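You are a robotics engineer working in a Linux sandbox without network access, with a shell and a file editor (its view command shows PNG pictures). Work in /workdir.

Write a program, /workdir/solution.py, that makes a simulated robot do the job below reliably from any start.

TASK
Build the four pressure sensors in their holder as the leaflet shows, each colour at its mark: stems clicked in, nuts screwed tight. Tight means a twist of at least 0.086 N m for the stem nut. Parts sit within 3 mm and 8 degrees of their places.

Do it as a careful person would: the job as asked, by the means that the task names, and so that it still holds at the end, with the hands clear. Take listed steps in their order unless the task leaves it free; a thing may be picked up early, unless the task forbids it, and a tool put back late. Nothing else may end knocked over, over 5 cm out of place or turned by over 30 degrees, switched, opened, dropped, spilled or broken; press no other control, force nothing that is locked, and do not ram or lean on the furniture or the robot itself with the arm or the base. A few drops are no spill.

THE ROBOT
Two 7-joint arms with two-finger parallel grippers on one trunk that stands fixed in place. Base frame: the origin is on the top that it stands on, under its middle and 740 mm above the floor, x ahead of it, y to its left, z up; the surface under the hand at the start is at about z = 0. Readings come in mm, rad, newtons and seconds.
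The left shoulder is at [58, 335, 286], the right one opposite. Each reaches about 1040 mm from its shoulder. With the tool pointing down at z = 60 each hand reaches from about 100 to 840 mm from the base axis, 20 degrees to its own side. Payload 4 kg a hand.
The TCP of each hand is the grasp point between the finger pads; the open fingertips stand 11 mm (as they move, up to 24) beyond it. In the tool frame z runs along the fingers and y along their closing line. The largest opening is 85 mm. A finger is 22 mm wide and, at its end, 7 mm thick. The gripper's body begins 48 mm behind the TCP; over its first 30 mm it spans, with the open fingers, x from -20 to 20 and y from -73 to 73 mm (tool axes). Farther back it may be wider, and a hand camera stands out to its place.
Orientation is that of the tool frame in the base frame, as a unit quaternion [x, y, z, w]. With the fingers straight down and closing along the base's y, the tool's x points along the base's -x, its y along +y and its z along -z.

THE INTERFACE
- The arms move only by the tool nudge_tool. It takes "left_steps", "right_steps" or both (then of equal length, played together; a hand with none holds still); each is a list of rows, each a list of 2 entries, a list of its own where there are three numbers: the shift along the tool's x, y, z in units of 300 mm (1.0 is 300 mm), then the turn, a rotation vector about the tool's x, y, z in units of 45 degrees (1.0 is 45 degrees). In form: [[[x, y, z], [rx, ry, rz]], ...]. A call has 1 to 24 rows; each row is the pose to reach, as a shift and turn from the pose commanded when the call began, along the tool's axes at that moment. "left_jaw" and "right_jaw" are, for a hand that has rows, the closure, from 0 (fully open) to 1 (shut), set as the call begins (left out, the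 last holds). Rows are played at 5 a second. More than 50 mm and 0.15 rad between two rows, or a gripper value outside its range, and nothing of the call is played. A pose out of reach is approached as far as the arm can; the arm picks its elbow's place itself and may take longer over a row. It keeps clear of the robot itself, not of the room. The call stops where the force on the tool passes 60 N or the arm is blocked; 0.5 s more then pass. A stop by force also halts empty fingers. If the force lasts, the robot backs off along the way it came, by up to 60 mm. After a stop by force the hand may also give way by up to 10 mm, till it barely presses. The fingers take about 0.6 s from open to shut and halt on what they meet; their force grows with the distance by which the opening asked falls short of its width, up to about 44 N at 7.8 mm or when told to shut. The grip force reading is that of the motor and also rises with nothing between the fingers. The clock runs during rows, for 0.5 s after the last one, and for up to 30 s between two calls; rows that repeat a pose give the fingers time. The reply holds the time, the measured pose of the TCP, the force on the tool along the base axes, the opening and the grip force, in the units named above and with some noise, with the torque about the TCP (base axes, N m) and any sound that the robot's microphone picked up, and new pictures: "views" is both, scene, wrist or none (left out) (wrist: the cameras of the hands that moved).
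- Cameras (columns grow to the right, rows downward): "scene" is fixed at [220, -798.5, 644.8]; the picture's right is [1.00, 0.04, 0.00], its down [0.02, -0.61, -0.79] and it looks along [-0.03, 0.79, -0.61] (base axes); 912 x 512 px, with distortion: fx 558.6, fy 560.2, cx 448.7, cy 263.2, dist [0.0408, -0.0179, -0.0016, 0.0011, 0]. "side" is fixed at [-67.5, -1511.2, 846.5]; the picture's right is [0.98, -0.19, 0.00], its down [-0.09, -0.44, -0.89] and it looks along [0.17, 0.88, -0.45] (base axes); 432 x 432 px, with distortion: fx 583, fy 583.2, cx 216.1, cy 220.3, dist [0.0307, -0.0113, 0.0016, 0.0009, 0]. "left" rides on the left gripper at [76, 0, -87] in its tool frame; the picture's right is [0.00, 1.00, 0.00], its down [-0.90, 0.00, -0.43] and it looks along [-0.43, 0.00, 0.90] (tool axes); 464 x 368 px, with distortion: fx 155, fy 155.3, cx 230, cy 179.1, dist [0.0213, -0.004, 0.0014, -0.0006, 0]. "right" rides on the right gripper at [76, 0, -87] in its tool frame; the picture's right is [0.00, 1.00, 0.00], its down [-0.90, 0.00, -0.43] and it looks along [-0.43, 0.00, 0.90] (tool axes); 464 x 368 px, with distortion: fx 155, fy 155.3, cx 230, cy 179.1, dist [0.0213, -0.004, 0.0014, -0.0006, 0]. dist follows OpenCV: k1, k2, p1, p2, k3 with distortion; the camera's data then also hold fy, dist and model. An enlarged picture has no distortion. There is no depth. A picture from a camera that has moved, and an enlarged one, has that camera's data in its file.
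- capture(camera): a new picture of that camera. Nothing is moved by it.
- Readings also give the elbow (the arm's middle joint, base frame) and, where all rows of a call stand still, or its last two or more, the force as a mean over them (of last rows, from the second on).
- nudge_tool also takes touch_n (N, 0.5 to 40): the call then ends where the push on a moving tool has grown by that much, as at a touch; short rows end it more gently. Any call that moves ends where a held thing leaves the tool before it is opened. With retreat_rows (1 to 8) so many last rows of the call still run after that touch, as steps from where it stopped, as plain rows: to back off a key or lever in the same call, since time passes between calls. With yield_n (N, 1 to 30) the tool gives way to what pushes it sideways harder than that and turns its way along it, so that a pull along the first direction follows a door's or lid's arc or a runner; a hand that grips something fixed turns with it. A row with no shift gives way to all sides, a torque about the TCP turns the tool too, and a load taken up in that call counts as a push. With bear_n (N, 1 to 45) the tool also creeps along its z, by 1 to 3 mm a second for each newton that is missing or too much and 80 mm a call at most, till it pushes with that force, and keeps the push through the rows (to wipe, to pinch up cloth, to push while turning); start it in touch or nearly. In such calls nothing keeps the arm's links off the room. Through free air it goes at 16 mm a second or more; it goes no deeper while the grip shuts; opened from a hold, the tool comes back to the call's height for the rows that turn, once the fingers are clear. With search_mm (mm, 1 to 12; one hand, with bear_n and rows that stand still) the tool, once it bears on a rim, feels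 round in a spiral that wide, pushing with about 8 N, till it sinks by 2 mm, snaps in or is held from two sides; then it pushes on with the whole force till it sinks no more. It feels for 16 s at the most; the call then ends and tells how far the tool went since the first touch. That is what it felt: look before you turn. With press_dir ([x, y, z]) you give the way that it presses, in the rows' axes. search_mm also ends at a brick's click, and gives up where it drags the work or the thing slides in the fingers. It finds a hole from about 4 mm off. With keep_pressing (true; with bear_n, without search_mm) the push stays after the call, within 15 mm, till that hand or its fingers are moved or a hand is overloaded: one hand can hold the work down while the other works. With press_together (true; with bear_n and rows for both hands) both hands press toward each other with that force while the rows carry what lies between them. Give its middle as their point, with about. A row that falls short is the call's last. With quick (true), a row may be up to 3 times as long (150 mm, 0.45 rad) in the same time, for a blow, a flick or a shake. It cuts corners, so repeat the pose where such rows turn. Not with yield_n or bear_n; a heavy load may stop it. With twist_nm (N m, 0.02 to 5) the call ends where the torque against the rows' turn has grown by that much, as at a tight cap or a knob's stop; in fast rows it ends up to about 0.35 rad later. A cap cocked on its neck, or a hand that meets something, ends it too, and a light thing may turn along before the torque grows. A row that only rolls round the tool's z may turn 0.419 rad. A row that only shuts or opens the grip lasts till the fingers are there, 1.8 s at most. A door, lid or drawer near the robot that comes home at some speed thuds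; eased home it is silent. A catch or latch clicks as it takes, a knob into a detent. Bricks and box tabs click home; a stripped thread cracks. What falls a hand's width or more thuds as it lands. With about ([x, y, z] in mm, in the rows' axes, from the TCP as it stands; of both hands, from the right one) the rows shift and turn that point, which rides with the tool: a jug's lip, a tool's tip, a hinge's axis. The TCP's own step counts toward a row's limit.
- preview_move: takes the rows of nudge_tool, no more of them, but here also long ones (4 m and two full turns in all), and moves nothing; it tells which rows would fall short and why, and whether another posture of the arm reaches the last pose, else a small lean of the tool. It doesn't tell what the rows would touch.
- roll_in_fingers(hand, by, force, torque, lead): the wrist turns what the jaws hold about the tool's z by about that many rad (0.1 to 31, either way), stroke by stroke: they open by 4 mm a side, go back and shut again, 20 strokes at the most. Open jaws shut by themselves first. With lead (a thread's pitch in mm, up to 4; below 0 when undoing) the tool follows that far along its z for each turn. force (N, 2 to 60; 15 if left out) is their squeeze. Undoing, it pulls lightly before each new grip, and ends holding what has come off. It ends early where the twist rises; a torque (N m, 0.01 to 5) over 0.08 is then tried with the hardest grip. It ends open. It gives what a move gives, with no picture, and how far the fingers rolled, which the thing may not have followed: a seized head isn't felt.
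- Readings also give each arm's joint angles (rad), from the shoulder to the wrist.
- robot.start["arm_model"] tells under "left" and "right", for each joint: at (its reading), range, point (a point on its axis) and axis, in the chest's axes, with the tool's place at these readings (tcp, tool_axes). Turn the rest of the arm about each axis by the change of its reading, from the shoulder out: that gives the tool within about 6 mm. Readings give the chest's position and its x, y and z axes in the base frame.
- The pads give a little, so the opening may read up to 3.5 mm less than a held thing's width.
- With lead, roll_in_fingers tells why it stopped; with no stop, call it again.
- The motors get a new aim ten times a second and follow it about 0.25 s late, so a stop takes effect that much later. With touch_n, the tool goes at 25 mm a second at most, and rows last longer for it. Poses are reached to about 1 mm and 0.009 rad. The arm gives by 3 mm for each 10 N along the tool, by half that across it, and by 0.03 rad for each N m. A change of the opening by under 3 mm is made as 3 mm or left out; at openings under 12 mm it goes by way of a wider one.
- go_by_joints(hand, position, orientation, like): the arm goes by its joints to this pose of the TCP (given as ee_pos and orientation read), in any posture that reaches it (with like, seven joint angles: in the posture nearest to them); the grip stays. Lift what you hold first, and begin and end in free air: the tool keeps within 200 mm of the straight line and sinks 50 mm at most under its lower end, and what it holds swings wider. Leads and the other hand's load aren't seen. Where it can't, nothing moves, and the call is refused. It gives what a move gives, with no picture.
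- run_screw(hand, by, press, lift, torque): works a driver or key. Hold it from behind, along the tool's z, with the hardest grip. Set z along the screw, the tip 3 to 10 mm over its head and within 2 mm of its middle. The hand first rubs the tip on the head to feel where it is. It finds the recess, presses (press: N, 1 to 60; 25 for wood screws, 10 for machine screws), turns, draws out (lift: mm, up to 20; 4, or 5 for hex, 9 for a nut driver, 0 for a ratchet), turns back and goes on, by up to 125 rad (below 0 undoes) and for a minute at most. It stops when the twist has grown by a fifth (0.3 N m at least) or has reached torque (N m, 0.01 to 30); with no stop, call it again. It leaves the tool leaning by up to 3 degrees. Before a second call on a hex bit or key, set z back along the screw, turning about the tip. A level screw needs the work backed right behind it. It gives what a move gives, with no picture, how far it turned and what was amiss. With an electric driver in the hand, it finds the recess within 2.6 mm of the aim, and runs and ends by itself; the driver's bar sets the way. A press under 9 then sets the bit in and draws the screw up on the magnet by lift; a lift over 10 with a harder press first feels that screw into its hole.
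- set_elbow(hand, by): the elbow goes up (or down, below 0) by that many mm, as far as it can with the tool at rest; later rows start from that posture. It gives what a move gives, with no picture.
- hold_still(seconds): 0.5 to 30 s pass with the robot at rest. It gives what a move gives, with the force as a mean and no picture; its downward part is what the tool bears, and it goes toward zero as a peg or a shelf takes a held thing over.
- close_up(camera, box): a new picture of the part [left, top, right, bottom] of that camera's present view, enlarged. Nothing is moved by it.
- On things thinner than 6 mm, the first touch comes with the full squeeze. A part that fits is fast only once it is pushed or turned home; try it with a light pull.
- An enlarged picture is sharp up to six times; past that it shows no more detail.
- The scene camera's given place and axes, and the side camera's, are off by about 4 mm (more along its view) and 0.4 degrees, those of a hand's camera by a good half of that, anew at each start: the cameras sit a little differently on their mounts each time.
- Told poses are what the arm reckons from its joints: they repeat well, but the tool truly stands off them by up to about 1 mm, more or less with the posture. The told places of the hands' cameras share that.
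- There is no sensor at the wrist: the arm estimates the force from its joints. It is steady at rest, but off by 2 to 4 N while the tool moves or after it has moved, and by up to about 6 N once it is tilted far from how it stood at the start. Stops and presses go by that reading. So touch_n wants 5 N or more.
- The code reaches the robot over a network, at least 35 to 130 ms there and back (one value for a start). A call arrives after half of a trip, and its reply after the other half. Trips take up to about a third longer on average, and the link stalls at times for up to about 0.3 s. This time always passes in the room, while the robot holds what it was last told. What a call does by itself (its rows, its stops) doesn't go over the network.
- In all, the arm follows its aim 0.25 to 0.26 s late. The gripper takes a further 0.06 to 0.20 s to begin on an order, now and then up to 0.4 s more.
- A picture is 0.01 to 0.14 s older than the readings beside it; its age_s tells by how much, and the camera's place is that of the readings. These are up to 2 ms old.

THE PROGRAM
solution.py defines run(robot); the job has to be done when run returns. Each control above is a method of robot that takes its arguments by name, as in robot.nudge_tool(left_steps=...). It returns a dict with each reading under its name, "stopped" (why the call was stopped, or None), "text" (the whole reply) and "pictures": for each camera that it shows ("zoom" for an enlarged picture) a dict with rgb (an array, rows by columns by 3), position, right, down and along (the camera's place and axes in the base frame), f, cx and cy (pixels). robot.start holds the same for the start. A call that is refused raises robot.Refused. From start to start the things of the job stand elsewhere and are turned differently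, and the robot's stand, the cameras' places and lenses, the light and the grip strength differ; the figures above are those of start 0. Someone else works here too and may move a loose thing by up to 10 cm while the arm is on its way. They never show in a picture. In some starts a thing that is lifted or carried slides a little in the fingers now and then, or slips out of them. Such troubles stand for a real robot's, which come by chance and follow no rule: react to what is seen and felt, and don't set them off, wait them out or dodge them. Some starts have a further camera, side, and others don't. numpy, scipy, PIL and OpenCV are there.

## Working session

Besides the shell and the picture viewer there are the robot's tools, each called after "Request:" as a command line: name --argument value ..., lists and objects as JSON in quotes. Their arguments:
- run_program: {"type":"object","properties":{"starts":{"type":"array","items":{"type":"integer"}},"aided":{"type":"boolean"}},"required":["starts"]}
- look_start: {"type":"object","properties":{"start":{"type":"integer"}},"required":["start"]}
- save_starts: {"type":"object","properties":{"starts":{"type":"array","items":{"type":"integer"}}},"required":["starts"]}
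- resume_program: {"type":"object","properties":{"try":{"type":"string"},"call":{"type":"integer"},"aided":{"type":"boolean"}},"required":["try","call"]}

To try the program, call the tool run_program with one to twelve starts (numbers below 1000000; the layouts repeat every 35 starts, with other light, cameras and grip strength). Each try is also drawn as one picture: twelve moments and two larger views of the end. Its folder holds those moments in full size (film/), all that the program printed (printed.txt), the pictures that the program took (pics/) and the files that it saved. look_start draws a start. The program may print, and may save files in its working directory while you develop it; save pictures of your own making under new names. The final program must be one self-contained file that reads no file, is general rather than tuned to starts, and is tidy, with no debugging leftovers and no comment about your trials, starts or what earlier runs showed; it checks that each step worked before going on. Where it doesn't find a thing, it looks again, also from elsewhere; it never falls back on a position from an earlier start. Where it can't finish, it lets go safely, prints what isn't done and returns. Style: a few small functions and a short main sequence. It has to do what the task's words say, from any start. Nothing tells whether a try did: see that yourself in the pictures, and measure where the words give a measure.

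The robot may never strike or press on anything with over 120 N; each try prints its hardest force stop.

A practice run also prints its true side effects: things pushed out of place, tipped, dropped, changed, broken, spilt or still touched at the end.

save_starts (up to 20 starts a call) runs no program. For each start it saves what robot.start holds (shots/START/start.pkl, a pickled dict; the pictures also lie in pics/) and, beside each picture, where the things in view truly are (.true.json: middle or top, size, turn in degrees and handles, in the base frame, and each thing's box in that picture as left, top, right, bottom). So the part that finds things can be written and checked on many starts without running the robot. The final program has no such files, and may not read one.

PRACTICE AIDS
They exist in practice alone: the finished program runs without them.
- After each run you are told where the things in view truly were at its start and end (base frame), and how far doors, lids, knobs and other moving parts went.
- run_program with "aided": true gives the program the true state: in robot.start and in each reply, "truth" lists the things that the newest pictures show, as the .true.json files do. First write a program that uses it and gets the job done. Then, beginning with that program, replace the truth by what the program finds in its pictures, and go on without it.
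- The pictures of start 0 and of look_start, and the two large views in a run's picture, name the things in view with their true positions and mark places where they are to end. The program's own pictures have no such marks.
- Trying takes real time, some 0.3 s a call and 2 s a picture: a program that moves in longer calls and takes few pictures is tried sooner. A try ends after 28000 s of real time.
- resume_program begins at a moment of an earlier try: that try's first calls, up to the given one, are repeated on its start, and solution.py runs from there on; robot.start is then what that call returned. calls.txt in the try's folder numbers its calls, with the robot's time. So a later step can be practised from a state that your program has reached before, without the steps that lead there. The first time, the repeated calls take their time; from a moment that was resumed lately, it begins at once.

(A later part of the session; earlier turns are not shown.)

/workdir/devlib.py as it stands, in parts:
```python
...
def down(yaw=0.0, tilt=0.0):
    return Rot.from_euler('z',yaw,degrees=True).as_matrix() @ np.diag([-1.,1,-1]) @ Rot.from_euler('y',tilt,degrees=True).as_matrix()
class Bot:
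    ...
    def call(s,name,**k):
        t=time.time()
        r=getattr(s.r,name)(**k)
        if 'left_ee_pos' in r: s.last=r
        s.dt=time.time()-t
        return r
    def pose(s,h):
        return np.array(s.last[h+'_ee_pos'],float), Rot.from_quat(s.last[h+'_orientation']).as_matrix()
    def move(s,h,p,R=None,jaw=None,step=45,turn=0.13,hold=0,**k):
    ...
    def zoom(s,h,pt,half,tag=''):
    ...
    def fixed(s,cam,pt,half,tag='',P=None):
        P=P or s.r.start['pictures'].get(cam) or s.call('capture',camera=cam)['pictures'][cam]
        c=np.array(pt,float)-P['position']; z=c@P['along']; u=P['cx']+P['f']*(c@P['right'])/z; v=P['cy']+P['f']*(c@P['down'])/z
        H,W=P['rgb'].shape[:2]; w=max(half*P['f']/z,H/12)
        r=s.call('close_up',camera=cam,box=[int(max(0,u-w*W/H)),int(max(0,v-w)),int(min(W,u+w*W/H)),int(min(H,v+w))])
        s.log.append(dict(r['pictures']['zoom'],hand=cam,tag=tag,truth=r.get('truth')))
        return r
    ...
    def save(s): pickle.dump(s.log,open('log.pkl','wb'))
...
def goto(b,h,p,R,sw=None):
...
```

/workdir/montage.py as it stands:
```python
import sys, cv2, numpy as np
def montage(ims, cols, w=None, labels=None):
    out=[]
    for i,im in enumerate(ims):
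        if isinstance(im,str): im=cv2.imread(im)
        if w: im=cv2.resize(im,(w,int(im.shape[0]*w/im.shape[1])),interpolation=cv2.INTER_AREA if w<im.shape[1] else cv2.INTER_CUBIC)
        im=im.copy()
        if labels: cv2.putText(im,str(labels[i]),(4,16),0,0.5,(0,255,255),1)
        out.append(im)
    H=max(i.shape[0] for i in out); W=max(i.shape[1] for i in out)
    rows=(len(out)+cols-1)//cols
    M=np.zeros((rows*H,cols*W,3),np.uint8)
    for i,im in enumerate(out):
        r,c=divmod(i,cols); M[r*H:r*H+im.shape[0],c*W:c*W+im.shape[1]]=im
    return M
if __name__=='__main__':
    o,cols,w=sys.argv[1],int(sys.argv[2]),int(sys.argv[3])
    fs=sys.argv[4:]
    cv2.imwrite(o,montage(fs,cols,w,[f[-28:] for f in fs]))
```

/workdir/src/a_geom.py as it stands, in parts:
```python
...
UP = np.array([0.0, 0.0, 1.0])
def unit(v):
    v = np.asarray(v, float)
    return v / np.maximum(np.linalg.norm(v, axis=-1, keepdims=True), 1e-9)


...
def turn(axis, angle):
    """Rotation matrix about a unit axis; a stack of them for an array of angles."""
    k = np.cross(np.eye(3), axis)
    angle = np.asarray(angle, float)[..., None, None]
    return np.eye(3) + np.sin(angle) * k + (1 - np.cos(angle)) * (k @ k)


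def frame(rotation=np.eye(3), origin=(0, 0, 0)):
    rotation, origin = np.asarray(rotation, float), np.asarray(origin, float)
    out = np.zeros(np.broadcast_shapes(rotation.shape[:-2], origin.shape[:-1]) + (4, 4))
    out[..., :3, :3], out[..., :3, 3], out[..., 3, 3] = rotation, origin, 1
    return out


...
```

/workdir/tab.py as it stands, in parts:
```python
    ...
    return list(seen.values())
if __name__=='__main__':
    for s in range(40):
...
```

View /workdir/tmp/m1.png

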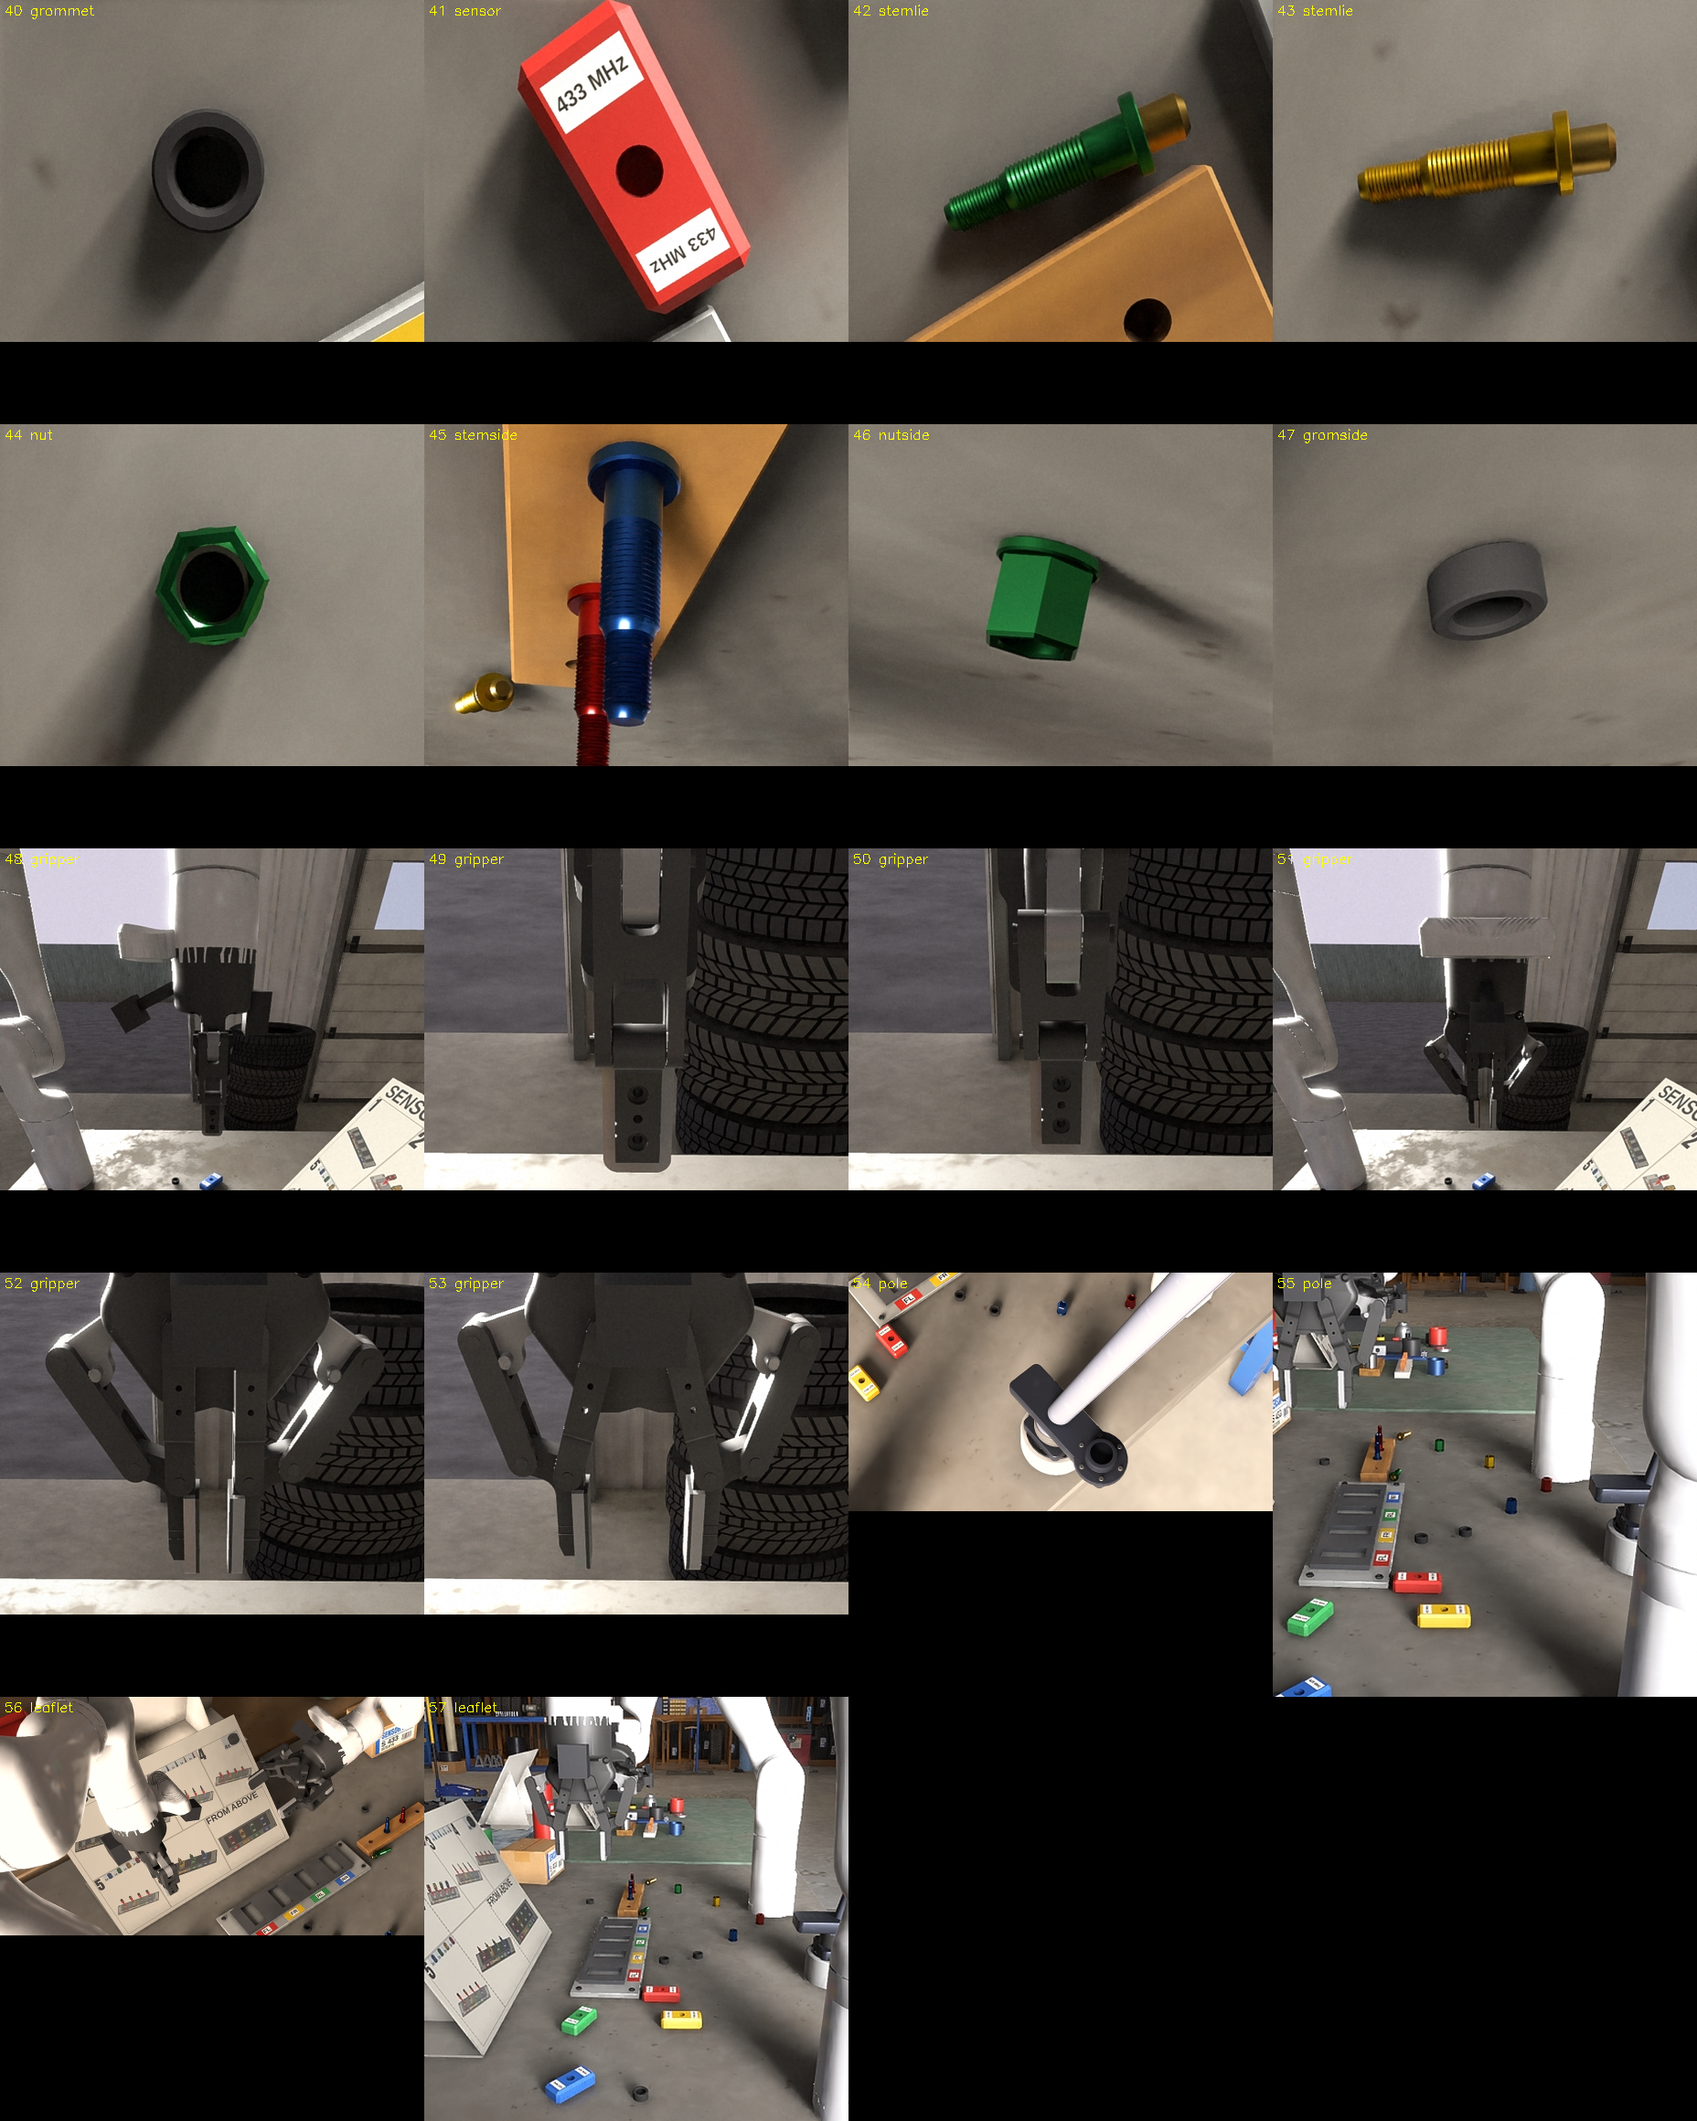

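```bash
cd /workdir; cat > meas.py <<'E'
import numpy as np, cv2, pickle, glob
from montage import montage
def load(n): return pickle.load(open(sorted(glob.glob('runs/%s*'%n))[-1]+'/log.pkl','rb'))
def proj(P,X):
    c=np.asarray(X,float)-P['position']; z=c@P['along']
    return np.stack([P['cx']+P['f']*(c@P['right'])/z,P['cy']+P['f']*(c@P['down'])/z],-1)
def ortho(P,o,ex,ey,rx,ry,s,grid=5,gain=1.0):
    xs=np.arange(rx[0]*s,rx[1]*s)/s; ys=np.arange(ry[0]*s,ry[1]*s)/s
    X=np.array(o,float)+xs[None,:,None]*np.array(ex)+ys[:,None,None]*np.array(ey)
    uv=proj(P,X).astype(np.float32)
    im=cv2.remap(np.ascontiguousarray(P['rgb'][...,::-1]),uv[...,0],uv[...,1],cv2.INTER_CUBIC)
    im=np.clip(im*gain,0,255).astype(np.uint8)
    if grid:
        g=im.copy()
        for x in range(int(np.ceil(rx[0]/grid))*grid,int(rx[1]),grid):
            u=int((x-rx[0])*s); cv2.line(g,(u,0),(u,9999),(255,255,0),1)
        for y in range(int(np.ceil(ry[0]/grid))*grid,int(ry[1]),grid):
            v=int((y-ry[0])*s); cv2.line(g,(0,v),(9999,v),(255,255,0),1)
        im=cv2.addWeighted(im,0.8,g,0.2,0)
        for x in range(int(np.ceil(rx[0]/grid))*grid,int(rx[1]),grid):
            cv2.putText(im,str(x),(int((x-rx[0])*s)+1,10),0,0.35,(0,255,255),1)
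        for y in range(int(np.ceil(ry[0]/grid))*grid,int(ry[1]),grid):
            cv2.putText(im,str(y),(1,int((y-ry[0])*s)-1),0,0.35,(0,255,255),1)
    return im
def tri(obs):
    A=np.zeros((3,3));b=np.zeros(3)
    for P,(u,v) in obs:
        d=P['along']+P['right']*(u-P['cx'])/P['f']+P['down']*(v-P['cy'])/P['f']; d=d/np.linalg.norm(d)
        M=np.eye(3)-np.outer(d,d);A+=M;b+=M@P['position']
    return np.linalg.solve(A,b)
E
python3 - <<'E'
from meas import *
L=load('006')
a=ortho(L[0],[360,-100,8],[0,1,0],[1,0,0],(-180,180),(-70,70),4,10)
b=ortho(L[20],[360,-100,8],[0,1,0],[1,0,0],(-180,180),(-70,70),4,10)
cv2.imwrite('tmp/m1.png',np.vstack([a,b]))
for i in [0,5,10,15,20,25,45,48]:
    P=L[i]; print(P['R'].T@(P['position']-P['p']), (P['R'].T@P['along']).round(4), (P['R'].T@P['right']).round(4),P['f'],P['cx'],P['cy'])
ims=[ortho(L[48],[380,160,260],[-1,0,0],[0,0,-1],(-70,110),(-260,40),3,10,1.8),ortho(L[51],[380,160,260],[-1,0,0],[0,0,-1],(-90,90),(-260,40),3,10,1.8),
 np.vstack([ortho(L[52],[380,149,260],[-1,0,0],[0,0,-1],(-70,70),(-60,30),5,10,2),ortho(L[53],[380,149,260],[-1,0,0],[0,0,-1],(-70,70),(-60,30),5,10,2)])]
cv2.imwrite('tmp/m2.png',np.hstack(ims))
E
```

```text
[ 74.3         -0.17599982 -87.999824  ] [-4.287e-01  1.000e-04  9.035e-01] [4.e-04 1.e+00 1.e-04] 334.8 230.5 295.5
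[ 74.4         -0.47559922 -87.7992244 ] [-4.292e-01  2.000e-04  9.033e-01] [ 2.e-04  1.e+00 -2.e-04] 237.1 136.4 226.0
[ 74.6         -0.27519962 -87.5996248 ] [-4.291e-01  1.000e-04  9.033e-01] [7.e-04 1.e+00 2.e-04] 237.7 326.6 226.2
[ 74.60139882  -0.38896549 -87.6       ] [-4.308e-01 -5.000e-04  9.024e-01] [-1.5e-03  1.0e+00 -2.0e-04] 288.0 230.6 320.8
[ 74.35145824  -0.15164854 -87.60329708] [-4.318e-01 -9.000e-04  9.020e-01] [-2.e-04  1.e+00  9.e-04] 296.0 231.6 300.5
[ 74.55283008  -0.52714864 -87.80146719] [-4.315e-01  8.000e-04  9.021e-01] [-2.0e-04  1.0e+00 -1.1e-03] 231.2 335.1 246.0
[ 7.45888243e+01 -3.03399500e-02 -8.77995807e+01] [-4.291e-01 -1.000e-04  9.033e-01] [-2.e-04  1.e+00  1.e-04] 693.8 298.4 332.0
[ 74.57219744   0.12805662 -87.73449134] [-0.4301 -0.0025  0.9028] [-7.0e-04  1.0e+00  2.5e-03] 283.3 230.7 338.6
```

View /workdir/tmp/m1.png

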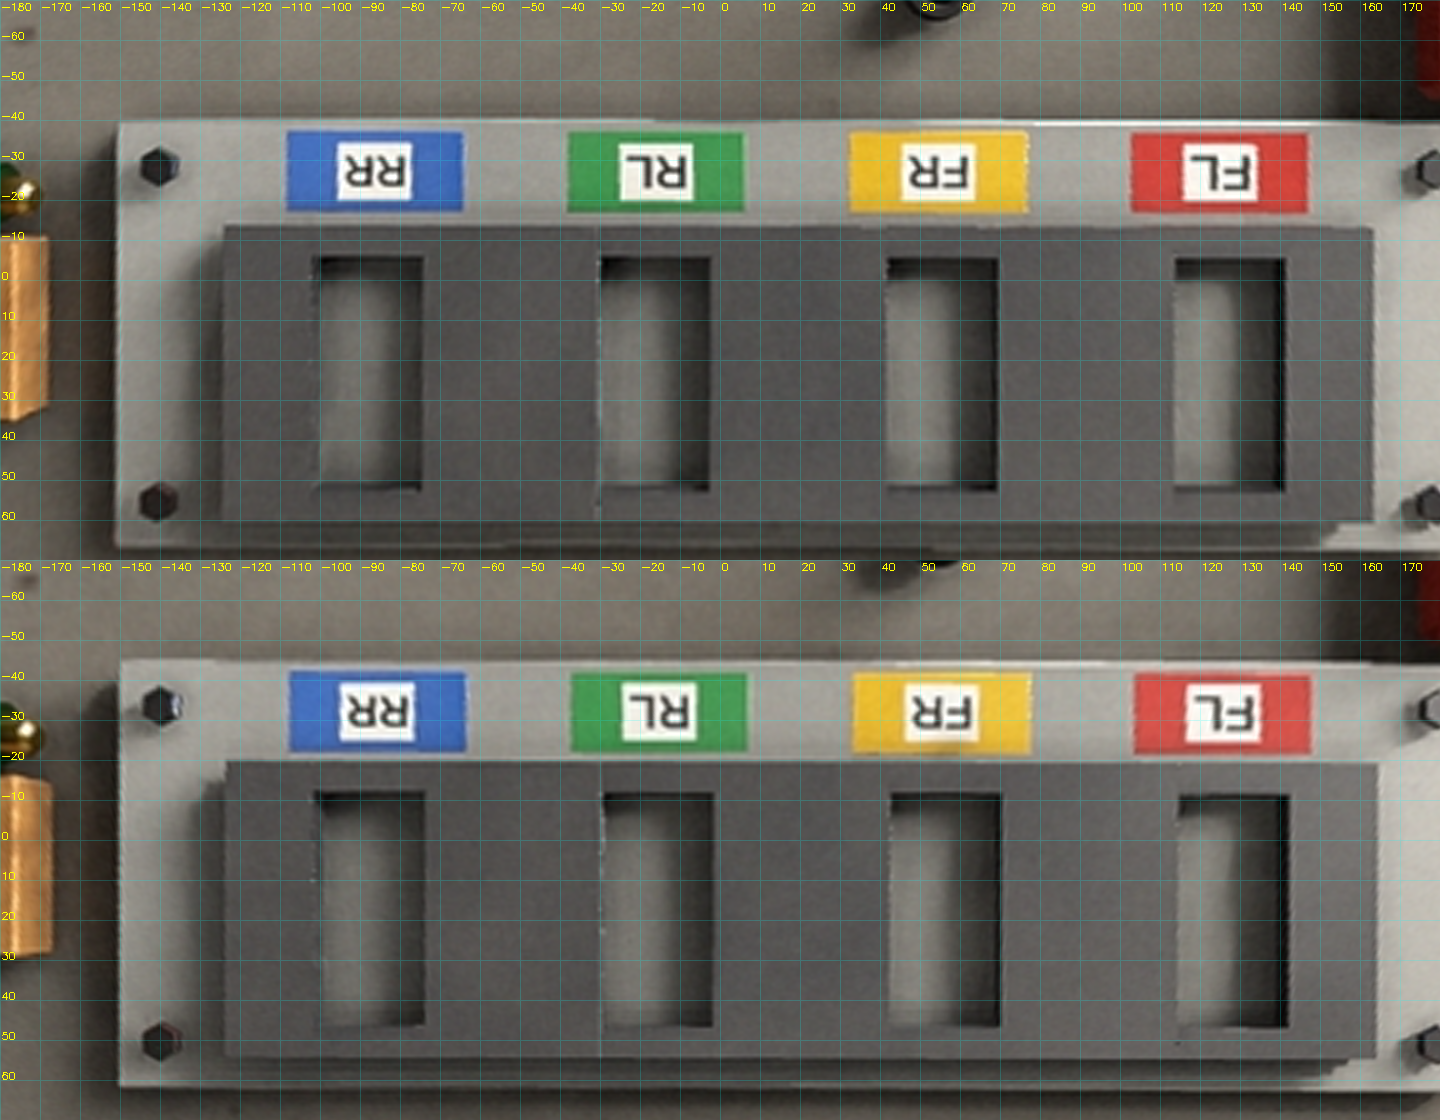

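View /workdir/tmp/m2.png

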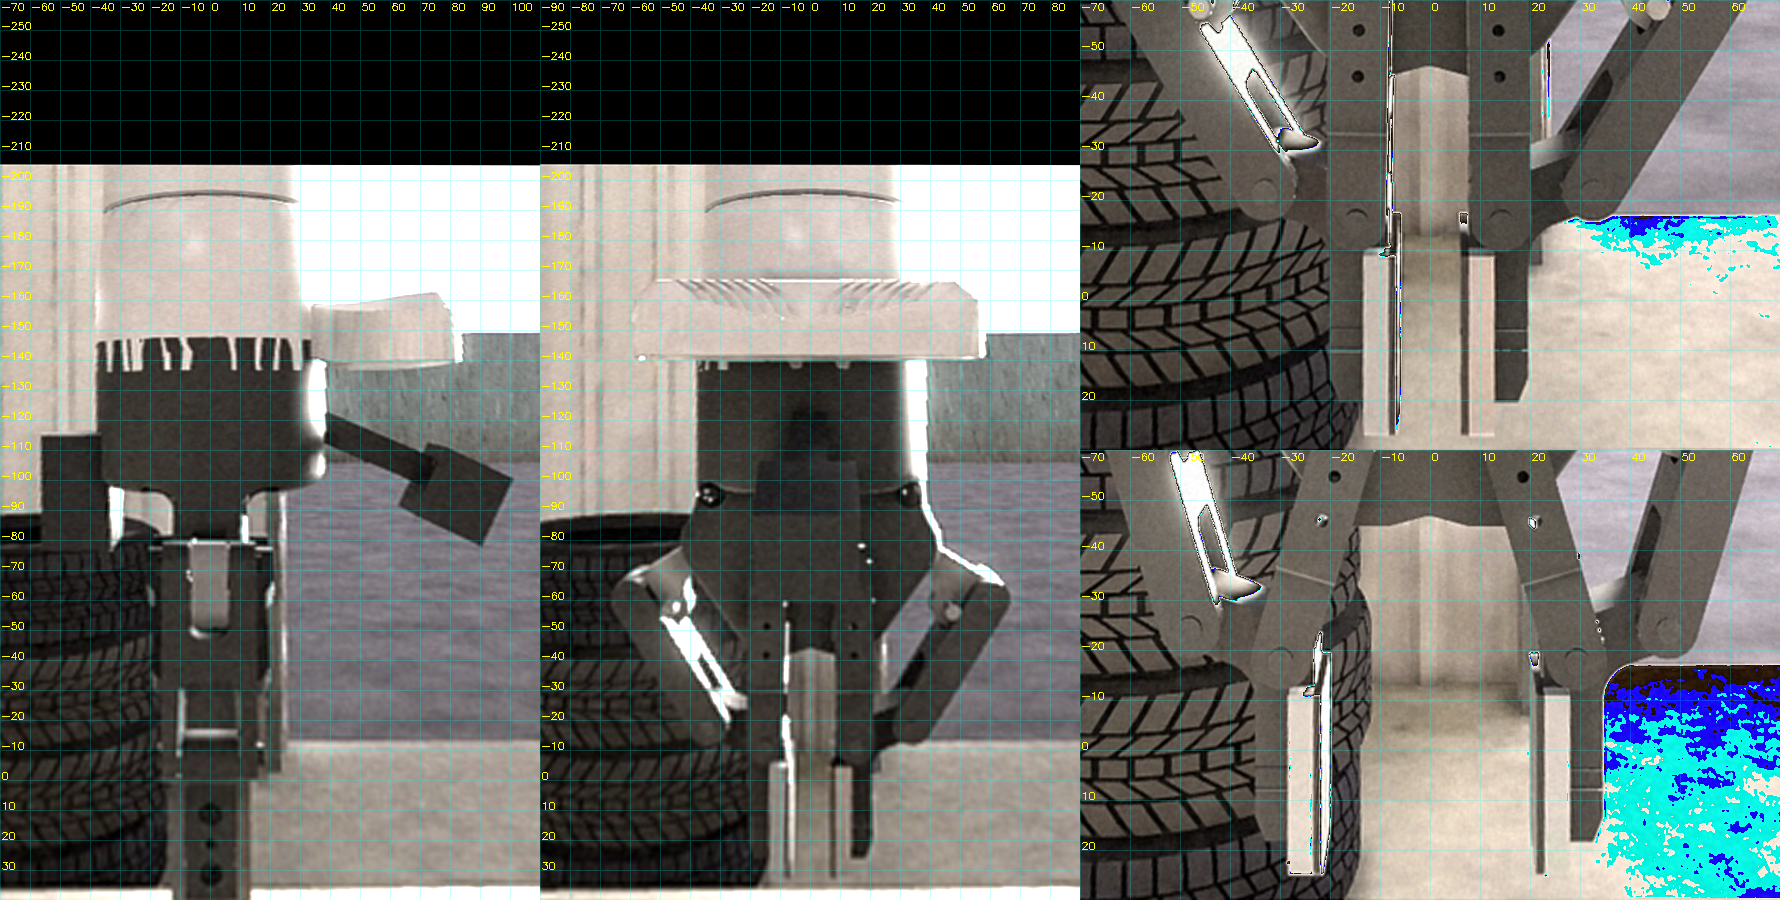

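```bash
cd /workdir; cat > ba.py <<'E'
import sys; sys.path.insert(0,'src')
from a_geom import *
from meas import *
from scipy.optimize import least_squares
np.set_printoptions(precision=3,suppress=True,linewidth=150)
def told(P):
    return frame(Rot.from_matrix(np.stack([P['right'],P['down'],P['along']],1)).as_matrix(),P['position'])
def tw(x): return frame(Rot.from_rotvec(np.array(x[3:6])/100).as_matrix(),x[:3])
def prj(P,T,X,d=0):
    c=(X-T[:3,3])@T[:3,:3]; return c[...,:2]/c[...,2:]*P['f']+[P['cx']+d,P['cy']+d]
def rect(cx,cy,z,w,l,n=6):
    t=np.linspace(-0.8,0.8,n); pts=[];nor=[]
    for s in (-1,1):
        pts+= [[cx+s*w/2,cy+k*l/2,z] for k in t]; nor+=[[s,0,0]]*n
        pts+= [[cx+k*w/2,cy+s*l/2,z] for k in t]; nor+=[[0,s,0]]*n
    return np.array(pts),np.array(nor,float)
def edges(P,T,X,N,Tn,reach):
    uv=prj(P,T,X); t=unit(prj(P,T,X+0.1*Tn)-uv); n=np.stack([t[:,1],-t[:,0]],1)
    s=np.arange(-reach-1,reach+1.01,0.5); k=np.arange(-3,4)
    G=(uv[:,None,None]+s[None,:,None,None]*n[:,None,None]+k[None,None,:,None]*t[:,None,None]).astype(np.float32)
    prof=cv2.remap(P['rgb'].astype(np.float32),G[...,0].reshape(len(X),-1),G[...,1].reshape(len(X),-1),cv2.INTER_LINEAR).reshape(len(X),len(s),len(k),3).mean(2)
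    g=np.linalg.norm(prof[:,4:]-prof[:,:-4],axis=2); s=s[2:-2]
    i=np.clip(g.argmax(1),1,len(s)-2); r=np.arange(len(X))
    a,b,c=g[r,i-1],g[r,i],g[r,i+1]; o=s[i]+0.25*(a-c)/np.minimum(a-2*b+c,-1e-6)
    H,W=P['rgb'].shape[:2]
    ok=(b>12)&(uv[:,0]>reach+3)&(uv[:,0]<W-reach-4)&(uv[:,1]>reach+3)&(uv[:,1]<H-reach-4)&(abs(o)<reach)
    return uv+o[:,None]*n,n,ok
if __name__=='__main__':
    L=load('006')[:40]
    def model(g):
        X=[];N=[];K=[]
        for i in range(4):
            y=(i-1.5)*g[0]
            for kk,r in enumerate([rect(g[1],y,g[2],g[3],g[4]),rect(0,y,g[5],g[6],g[7])]):
                X.append(r[0]);N.append(r[1]);K+=[kk]*len(r[0])
        r=rect(0,0,g[5],g[8],g[9],12);X.append(r[0]);N.append(r[1]);K+=[2]*len(r[0])
        return np.vstack(X),np.vstack(N),np.array(K)
    x=np.r_[380,-81,0, np.zeros(6), 70,-50,7,20,44,14,57,27,73,280, 0, np.zeros(48)]
    def unpack(x):
        H=frame(turn(UP,x[2]/100),[x[0],x[1],0]); X,N,K=model(x[9:19])
        return X@H[:3,:3].T+H[:3,3],N@H[:3,:3].T,K,[told(P)@tw(x[3:9])@tw(x[20+6*(i//5):26+6*(i//5)]) for i,P in enumerate(L)]
    x[3:9]=[0,-2.4,-1.1,0,0,0]
    for reach in [2,1.5,1,0.7,0.7]:
        X,N,K,Ts=unpack(x); obs=[]
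        for P,T in zip(L,Ts):
            e,n,ok=edges(P,T,X,N,np.cross(UP,N),max(2,int(reach*P['f']/T[2,3]+0.5))); obs.append((e,n,ok))
        def res(x,split=False):
            X,N,K,Ts=unpack(x)
            r=[np.sum((prj(P,T,X,x[19])-e)*n,1)[ok] for P,T,(e,n,ok) in zip(L,Ts,obs)]
            if split: return np.concatenate(r),np.concatenate([K[o[2]] for o in obs])
            return np.concatenate(r+[(x[20:].reshape(-1,6)/[.4,.4,.4,.1,.1,.1]).ravel()*0.3])
        x=least_squares(res,x,loss='soft_l1',f_scale=0.3).x
        r,K=res(x,True); print(reach,len(r),[np.median(abs(r[K==k])).round(3) for k in range(3)],x[:3],x[3:9],x[9:20])
    print(x[20:].reshape(-1,6))
    pickle.dump(tw(x[3:9]),open('tmp/corr26.pkl','wb'))
E
python3 ba.py
```

```text
2 4020 [np.float64(0.226), np.float64(0.184), np.float64(0.139)] [379.615 -80.56    0.281] [  -0.074  108.803 -231.897    0.384    0.115   -0.455] [ 70.223 -49.092 265.075  20.18   44.067 271.706  57.097  27.276  72.297 280.908  -0.341]
1.5 4602 [np.float64(0.195), np.float64(0.155), np.float64(0.105)] [379.445 -80.397   0.113] [  -0.142  139.446 -296.414    0.392    0.069   -0.337] [ 69.993 -48.939 337.503  20.007  43.918 344.189  56.998  27.238  71.934 279.884  -0.344]
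1 4624 [np.float64(0.195), np.float64(0.155), np.float64(0.108)] [379.463 -80.432   0.062] [  -0.094  127.701 -271.632    0.403    0.053   -0.295] [ 69.996 -48.942 310.047  20.011  43.926 316.752  57.01   27.244  71.93  279.894  -0.331]
0.7 4623 [np.float64(0.197), np.float64(0.155), np.float64(0.11)] [379.46  -80.426   0.075] [  -0.104  128.692 -273.712    0.403    0.06    -0.305] [ 69.996 -48.943 312.354  20.011  43.927 319.058  57.009  27.244  71.929 279.894  -0.333]
0.7 4625 [np.float64(0.198), np.float64(0.155), np.float64(0.11)] [379.46  -80.429   0.071] [  -0.103  127.546 -271.31     0.401    0.06    -0.302] [ 69.997 -48.944 309.689  20.011  43.929 316.393  57.01   27.244  71.93  279.899  -0.333]
[[-0.258 -0.126 -0.043 -0.011  0.025  0.031]
 [ 0.034 -0.065  0.045 -0.063  0.026 -0.005]
 [-0.28   0.027 -0.295  0.115  0.04   0.055]
 [ 0.241  0.176  0.095 -0.017  0.043  0.005]
 [-0.104 -0.16  -0.189  0.054 -0.012 -0.039]
 [ 0.027  0.023  0.049  0.181 -0.074  0.039]
 [-0.076 -0.321  0.    -0.068 -0.027 -0.037]
 [ 0.759  1.003  0.351 -0.108 -0.03  -0.047]]
```

```bash
cd /workdir; sed -i 's|ravel()\*0.3\])|ravel()*0.3,x[3:6]/5])|' ba.py; python3 ba.py | sed -n 5p; python3 - <<'E'
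from ba import *
L=load('006'); C=pickle.load(open('tmp/corr26.pkl','rb'))
for P in L[:54]:
    T=told(P)@C; P['position']=T[:3,3];P['right'],P['down'],P['along']=T[:3,:3].T
ims=[ortho(L[40],[284,-44,9],[0,1,0],[1,0,0],(-12,12),(-12,12),20,2,2.5),ortho(L[44],[264,-449,21],[0,1,0],[1,0,0],(-12,12),(-12,12),20,2,2),
ortho(L[41],[284,89,17],[1,0,0],[0,1,0],(-32,32),(-16,16),15,2)]
a=np.radians(-132)
ims2=[ortho(L[42],[334,-296,6],[0,-1,-0.1],[1,0,0],(-32,32),(-16,16),15,2,1.5),ortho(L[43],[334,-525,6],unit([-0.33,-0.94,-0.1]),[0.94,-0.33,0],(-32,32),(-16,16),15,2,1.5)]
cv2.imwrite('tmp/m1.png',np.vstack([np.hstack(ims),np.hstack(ims2)]))
E
```

```text
0.7 4624 [np.float64(0.198), np.float64(0.155), np.float64(0.108)] [379.584 -80.518   0.169] [ 0.194 -1.063 -0.564  0.4    0.102 -0.392] [ 70.03  -48.965   9.812  20.02   43.952  16.515  57.032  27.257  71.959 280.031  -0.331]
```

View /workdir/tmp/m1.png

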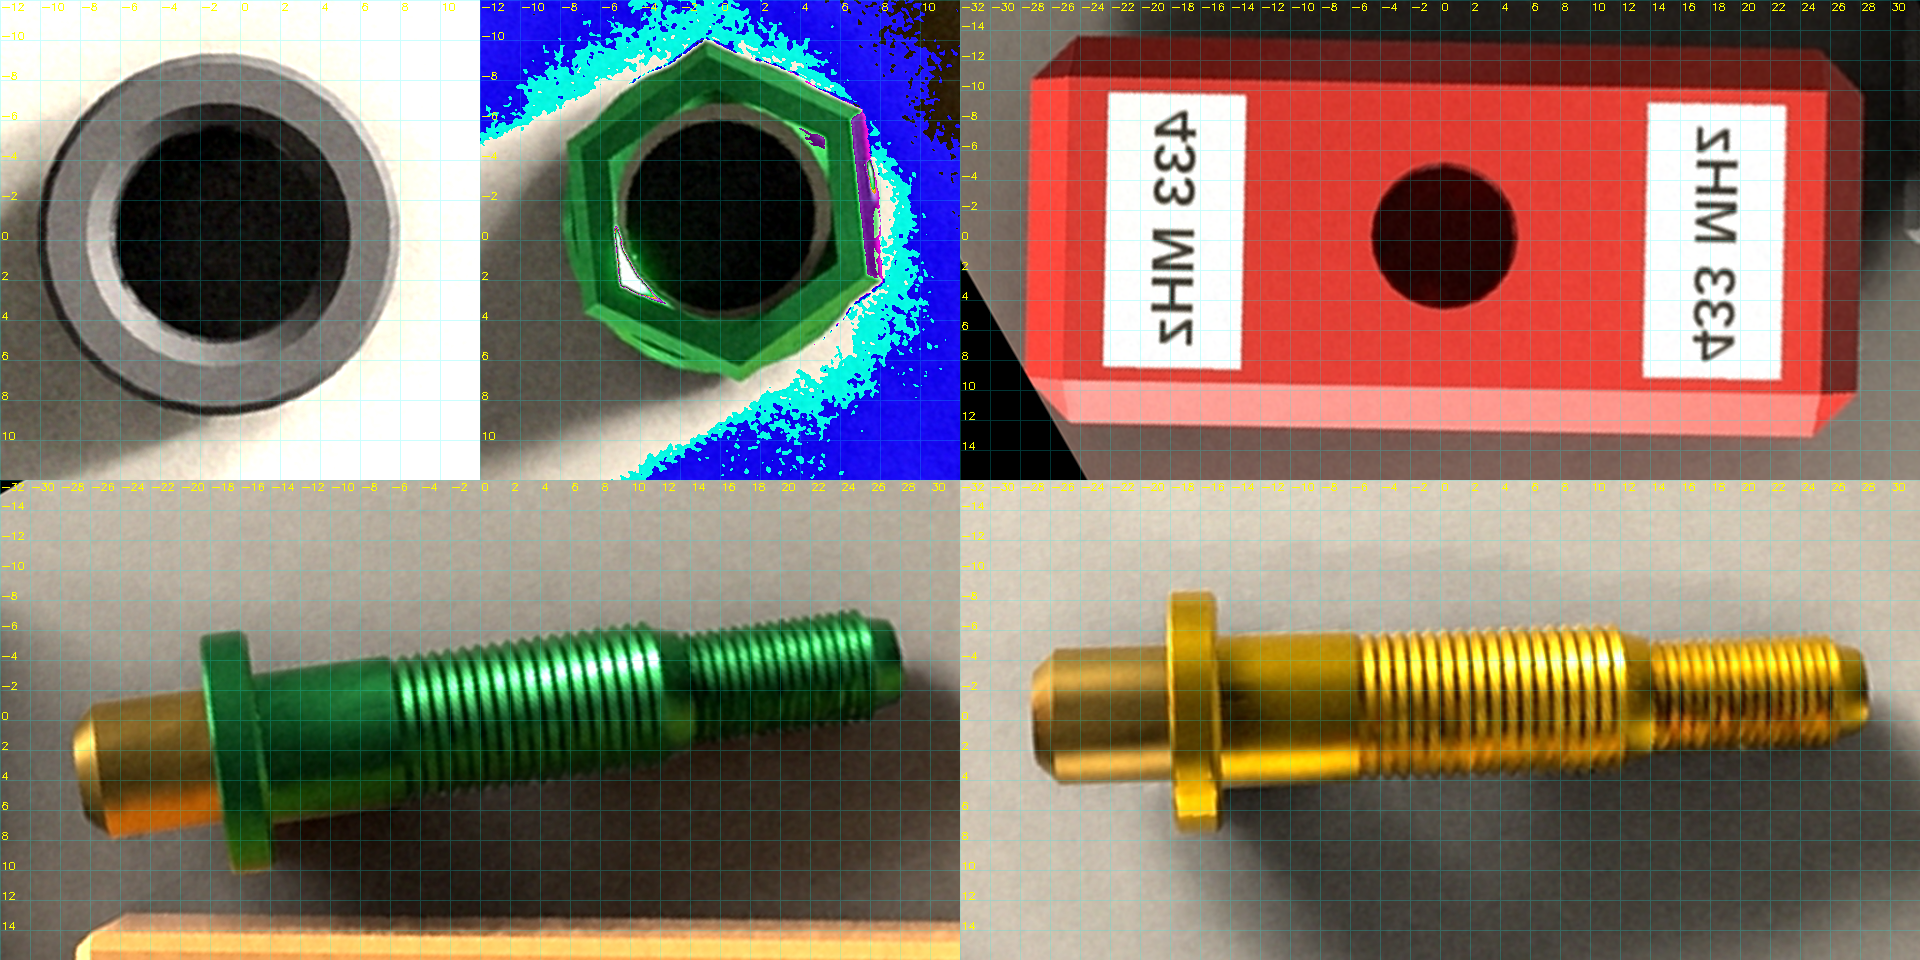

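```bash
cd /workdir; cat >> devlib.py <<'E'
def extra(r):
    return [l for l in r['text'].split('\n') if not l.startswith(('left_','right_','chest ','time_s')) and 'joints allow' not in l]
def sh(b,h,tag):
    r=b.last; print(tag,'t',r['time_s'],'p',r[h+'_ee_pos'],'F',r[h+'_contact_force'],'T',r[h+'_torque'],'open',r[h+'_opening'],r[h+'_grip_force'],'|',r['stopped'],extra(r),'dt %.1f'%b.dt)
def rel(b,h,d,n=1,hold=0,jaw=None,**k):
    p,R=b.pose(h); d=R.T@np.array(d,float)
    a={h+'_steps':[[list(d*i/n/300),[0,0,0]] for i in list(range(1,n+1))+[n]*hold]}
    if jaw is not None: a[h+'_jaw']=jaw
    return b.call('nudge_tool',**a,**k)
def exact(b,h,p,R=None):
    b.move(h,p,R,hold=3)
    for i in range(3):
        if np.linalg.norm(b.pose(h)[0]-p)<0.25: break
        b.move(h,p,R,hold=3)
def W(w): return 1-w/85
def near(b,pt,name):
    T=[t for t in b.call('capture',camera='scene')['truth'] if name in t['name']]
    t=min(T,key=lambda t:np.linalg.norm(np.array(t['centre'])-pt)); print('   TRUE',t['name'],t['centre'],t['yaw'],t['tilt'],{k:v for k,v in t.items() if k not in('name','centre','yaw','tilt','box','size')})
E
sed -i "s/    b.show(h,'goto %s like.*$/    pass/; s/; print('   settled'.*$//" devlib.py
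cat > exp.py <<'E'
def run(robot):
    b=Bot(robot); h='right'
    b.move('left',[300,450,380])
    R=down(-90)
    goto(b,h,[280,-150,100],R)
    for i in range(4): rel(b,h,[0.3,0.3,0],hold=1); sh(b,h,'step')
    for i in range(4): rel(b,h,[-0.3,-0.3,0],hold=1); sh(b,h,'back')
    for w,xy in [(10,(280,-150)),(26,(280,-150)),(56,(280,-150)),(0,(380,-235)),(0,(380,-150)),(0,(370,-465))]:
        b.move(h,[*xy,110],R,jaw=W(w)); exact(b,h,[*xy,48],R); sh(b,h,'above')
        rel(b,h,[0,0,-32],n=24,touch_n=5); sh(b,h,'touch %s %s'%(w,xy))
        b.move(h,[*xy,110],R)
    # sensor
    R=down(0); goto(b,h,[284,89,110],R); b.move(h,[284,89,70],R,jaw=W(42)); exact(b,h,[284,89,33],R)
    rel(b,h,[0,0,0],hold=2,jaw=1); sh(b,h,'grip')
    b.move(h,[284,89,70],R); exact(b,h,[380,25,55],R); b.zoom(h,[380,25,25],45,'sensor hover'); near(b,[380,25,30],'wheel')
    rel(b,h,[0,0,-20],n=20,touch_n=6); sh(b,h,'sensor down'); b.zoom(h,[380,25,25],45,'sensor down')
    rel(b,h,[0,0,0],hold=2,jaw=W(36)); b.move(h,[380,25,130],R); near(b,[380,25,20],'wheel'); b.zoom(h,[380,25,25],40,'sensor in')
    # stem
    R=down(-60); goto(b,h,[370,-395,130],R); b.move(h,[370,-395,100],R,jaw=W(26)); exact(b,h,[370,-395,46],R)
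    rel(b,h,[0,0,0],hold=2,jaw=1); sh(b,h,'grip'); b.zoom(h,[370,-395,35],40,'stem gripped')
    b.move(h,[370,-395,66],R,step=4); sh(b,h,'lift'); b.move(h,[370,-395,130],R); b.move(h,[380,25,130],R); exact(b,h,[380,25,70],R); b.zoom(h,[380,25,40],40,'stem hover'); near(b,[380,25,60],'sensor stem')
    sh(b,h,'hover'); rel(b,h,[0,0,-20],n=20,touch_n=6); sh(b,h,'stem down'); b.zoom(h,[380,25,40],40,'stem down');near(b,[380,25,60],'sensor stem')
    for f in (15,30,42):
        rel(b,h,[0,0,0],hold=8,bear_n=f); sh(b,h,'bear %d'%f); near(b,[380,25,60],'sensor stem')
    b.zoom(h,[380,25,40],40,'stem pressed')
    rel(b,h,[0,0,0],hold=2,jaw=W(26)); sh(b,h,'open'); b.move(h,[380,25,130],R); near(b,[380,25,60],'sensor stem')
    # grommet
    b.move(h,[284,-44,130],R,jaw=W(30)); b.move(h,[284,-44,50],R); exact(b,h,[284,-44,26],R)
    rel(b,h,[0,0,0],hold=2,jaw=W(16.5)); sh(b,h,'grip'); b.zoom(h,[284,-44,5],25,'grommet gripped')
    b.move(h,[284,-44,110],R); exact(b,h,[380,25,102],R); sh(b,h,'hover'); b.zoom(h,[380,25,70],30,'grommet hover'); near(b,[380,25,80],'grommet')
    rel(b,h,[0,0,-55],n=24,touch_n=6); sh(b,h,'grommet down'); b.zoom(h,[380,25,40],35,'grommet down'); near(b,[380,25,40],'grommet')
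    rel(b,h,[0,0,0],hold=2,jaw=W(26)); sh(b,h,'open'); b.move(h,[380,25,130],R); near(b,[380,25,40],'grommet'); b.zoom(h,[380,25,40],35,'grommet on')
    b.fixed('scene',[380,25,40],20)
    b.save()
E
cat src/a_geom.py devlib.py exp.py > solution.py
```

```text
(no output)
```

Request:
run_program --starts '[26]' --aided true

```text
start 26: the program ran to its end; ended at 181 s after 125 calls; force stops 0; side effects: none; picture: runs/007_start26/film.png
truly, at the start (base frame, mm): wheel sensor middle [284.0, 89.0, 9.0], turned -89.0 degrees; rubber grommet middle [299.0, 322.0, 5.0], turned 91.0 degrees; wheel sensor middle [253.0, 163.0, 9.0], turned -87.0 degrees; rubber grommet middle [284.0, -44.0, 5.0], turned 95.0 degrees; wheel sensor middle [396.0, 172.0, 9.0], turned 157.0 degrees; rubber grommet middle [224.0, -70.0, 5.0], turned 91.0 degrees; wheel sensor middle [380.0, 314.0, 9.0], turned -42.0 degrees; rubber grommet middle [465.0, -360.0, 5.0], turned -49.0 degrees; sensor stem middle [370.0, -395.0, 34.0], turned -90.0 degrees; stem nut middle [92.0, -248.0, 11.0], turned -145.0 degrees; sensor stem middle [334.0, -525.0, 6.0], turned -42.0 degrees; stem nut middle [176.0, -357.0, 11.0], turned -133.0 degrees; sensor stem middle [334.0, -296.0, 6.0], turned -28.0 degrees; stem nut middle [264.0, -449.0, 11.0], turned 96.0 degrees; sensor stem middle [370.0, -345.0, 34.0], turned -90.0 degrees; stem nut middle [155.0, -155.0, 11.0], turned -59.0 degrees
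truly, at the end (base frame, mm): wheel sensor middle [380.0, 25.0, 17.0], turned -90.0 degrees; rubber grommet middle [299.0, 322.0, 5.0], turned 91.0 degrees; wheel sensor middle [253.0, 163.0, 9.0], turned -87.0 degrees; rubber grommet middle [381.0, 25.0, 33.0], turned 96.0 degrees; wheel sensor middle [396.0, 172.0, 9.0], turned 157.0 degrees; rubber grommet middle [224.0, -70.0, 5.0], turned 91.0 degrees; wheel sensor middle [380.0, 314.0, 9.0], turned -42.0 degrees; rubber grommet middle [465.0, -360.0, 5.0], turned -49.0 degrees; sensor stem middle [380.0, 25.0, 43.0], turned -90.0 degrees; stem nut middle [92.0, -248.0, 11.0], turned -145.0 degrees; sensor stem middle [334.0, -525.0, 6.0], turned -42.0 degrees; stem nut middle [176.0, -357.0, 11.0], turned -133.0 degrees; sensor stem middle [334.0, -296.0, 6.0], turned -28.0 degrees; stem nut middle [264.0, -449.0, 11.0], turned 96.0 degrees; sensor stem middle [370.0, -345.0, 34.0], turned -90.0 degrees; stem nut middle [155.0, -155.0, 11.0], turned -59.0 degrees
8 | None [] dt 2.0
   TRUE sensor stem [380.0, 25.0, 59.0] -90.0 0 {'foot_top_z': [32.0, 86.0]}
hover t 141.4 p [380.3, 24.7, 70.5] F [-5.0, 2.4, -1.2] T [-0.39, -0.71, -0.06] open 10.1 35.0 | None [] dt 0.8
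stem down t 145.4 p [380.7, 25.2, 55.9] F [-2.5, 0.7, -1.9] T [-0.1, -0.33, 0.06] open 10.1 35.1 | stopped in row 16 (right hand): the force on the tool changed by as much as was asked; the commanded pose now lies on the row's line, as far along as the tool got ["stopped in row 16 (right hand): the force on the tool changed by as much as was asked; the commanded pose now lies on the row's line, as far along as the tool got"] dt 3.0
   TRUE sensor stem [381.0, 26.0, 44.0] -90.0 0 {'foot_top_z': [17.0, 71.0]}
bear 15 t 148.1 p [380.7, 24.8, 54.5] F [-5.1, -1.7, 13.8] T [-0.51, -0.11, 0.04] open 10.1 34.8 | None ['heard: snap'] dt 2.8
   TRUE sensor stem [381.0, 26.0, 43.0] -90.0 0 {'foot_top_z': [16.0, 70.0]}
bear 30 t 150.6 p [380.5, 25.1, 51.7] F [-11.1, -5.8, 30.7] T [-0.45, -0.56, 0.0] open 10.1 35.1 | None [] dt 2.6
   TRUE sensor stem [381.0, 26.0, 43.0] -90.0 0 {'foot_top_z': [16.0, 70.0]}
bear 42 t 153.1 p [380.5, 25.1, 51.5] F [-13.4, -8.9, 42.7] T [-0.52, -0.45, 0.0] open 10.1 35.1 | None [] dt 2.7
   TRUE sensor stem [381.0, 26.0, 43.0] -90.0 0 {'foot_top_z': [16.0, 70.0]}
open t 155.4 p [380.4, 25.0, 51.5] F [-4.2, 1.1, -2.2] T [-0.11, -0.48, 0.04] open 25.6 0.1 | None [] dt 1.5
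   TRUE sensor stem [381.0, 26.0, 43.0] -90.0 0 {'foot_top_z': [16.0, 70.0]}
grip t 165.8 p [284.3, -44.1, 25.3] F [-4.3, 0.9, -2.1] T [-0.09, -0.57, -0.03] open 17.3 0.6 | None [] dt 1.1
hover t 172.8 p [380.2, 24.7, 102.0] F [-2.9, 1.9, -2.9] T [-0.18, -0.43, -0.15] open 16.9 1.2 | None [] dt 1.2
   TRUE rubber grommet [381.0, 25.0, 81.0] 96.0 1 {'foot_top_z': [77.0, 86.0]}
grommet down t 178.3 p [380.4, 24.7, 53.1] F [-2.4, 1.5, 0.3] T [-0.24, -0.24, 0.14] open 18.0 6.6 | stopped in row 23 (right hand): the force on the tool changed by as much as was asked; the commanded pose now lies on the row's line, as far along as the tool got ["stopped in row 23 (right hand): the force on the tool changed by as much as was asked; the commanded pose now lies on the row's line, as far along as the tool got"] dt 5.5
   TRUE rubber grommet [381.0, 25.0, 33.0] 96.0 0 {'foot_top_z': [28.0, 37.0]}
open t 179.9 p [380.4, 24.7, 53.1] F [-2.3, 1.5, -0.3] T [-0.25, -0.23, 0.14] open 26.3 0.1 | None [] dt 0.8
   TRUE rubber grommet [381.0, 25.0, 33.0] 96.0 0 {'foot_top_z': [28.0, 37.0]}
```

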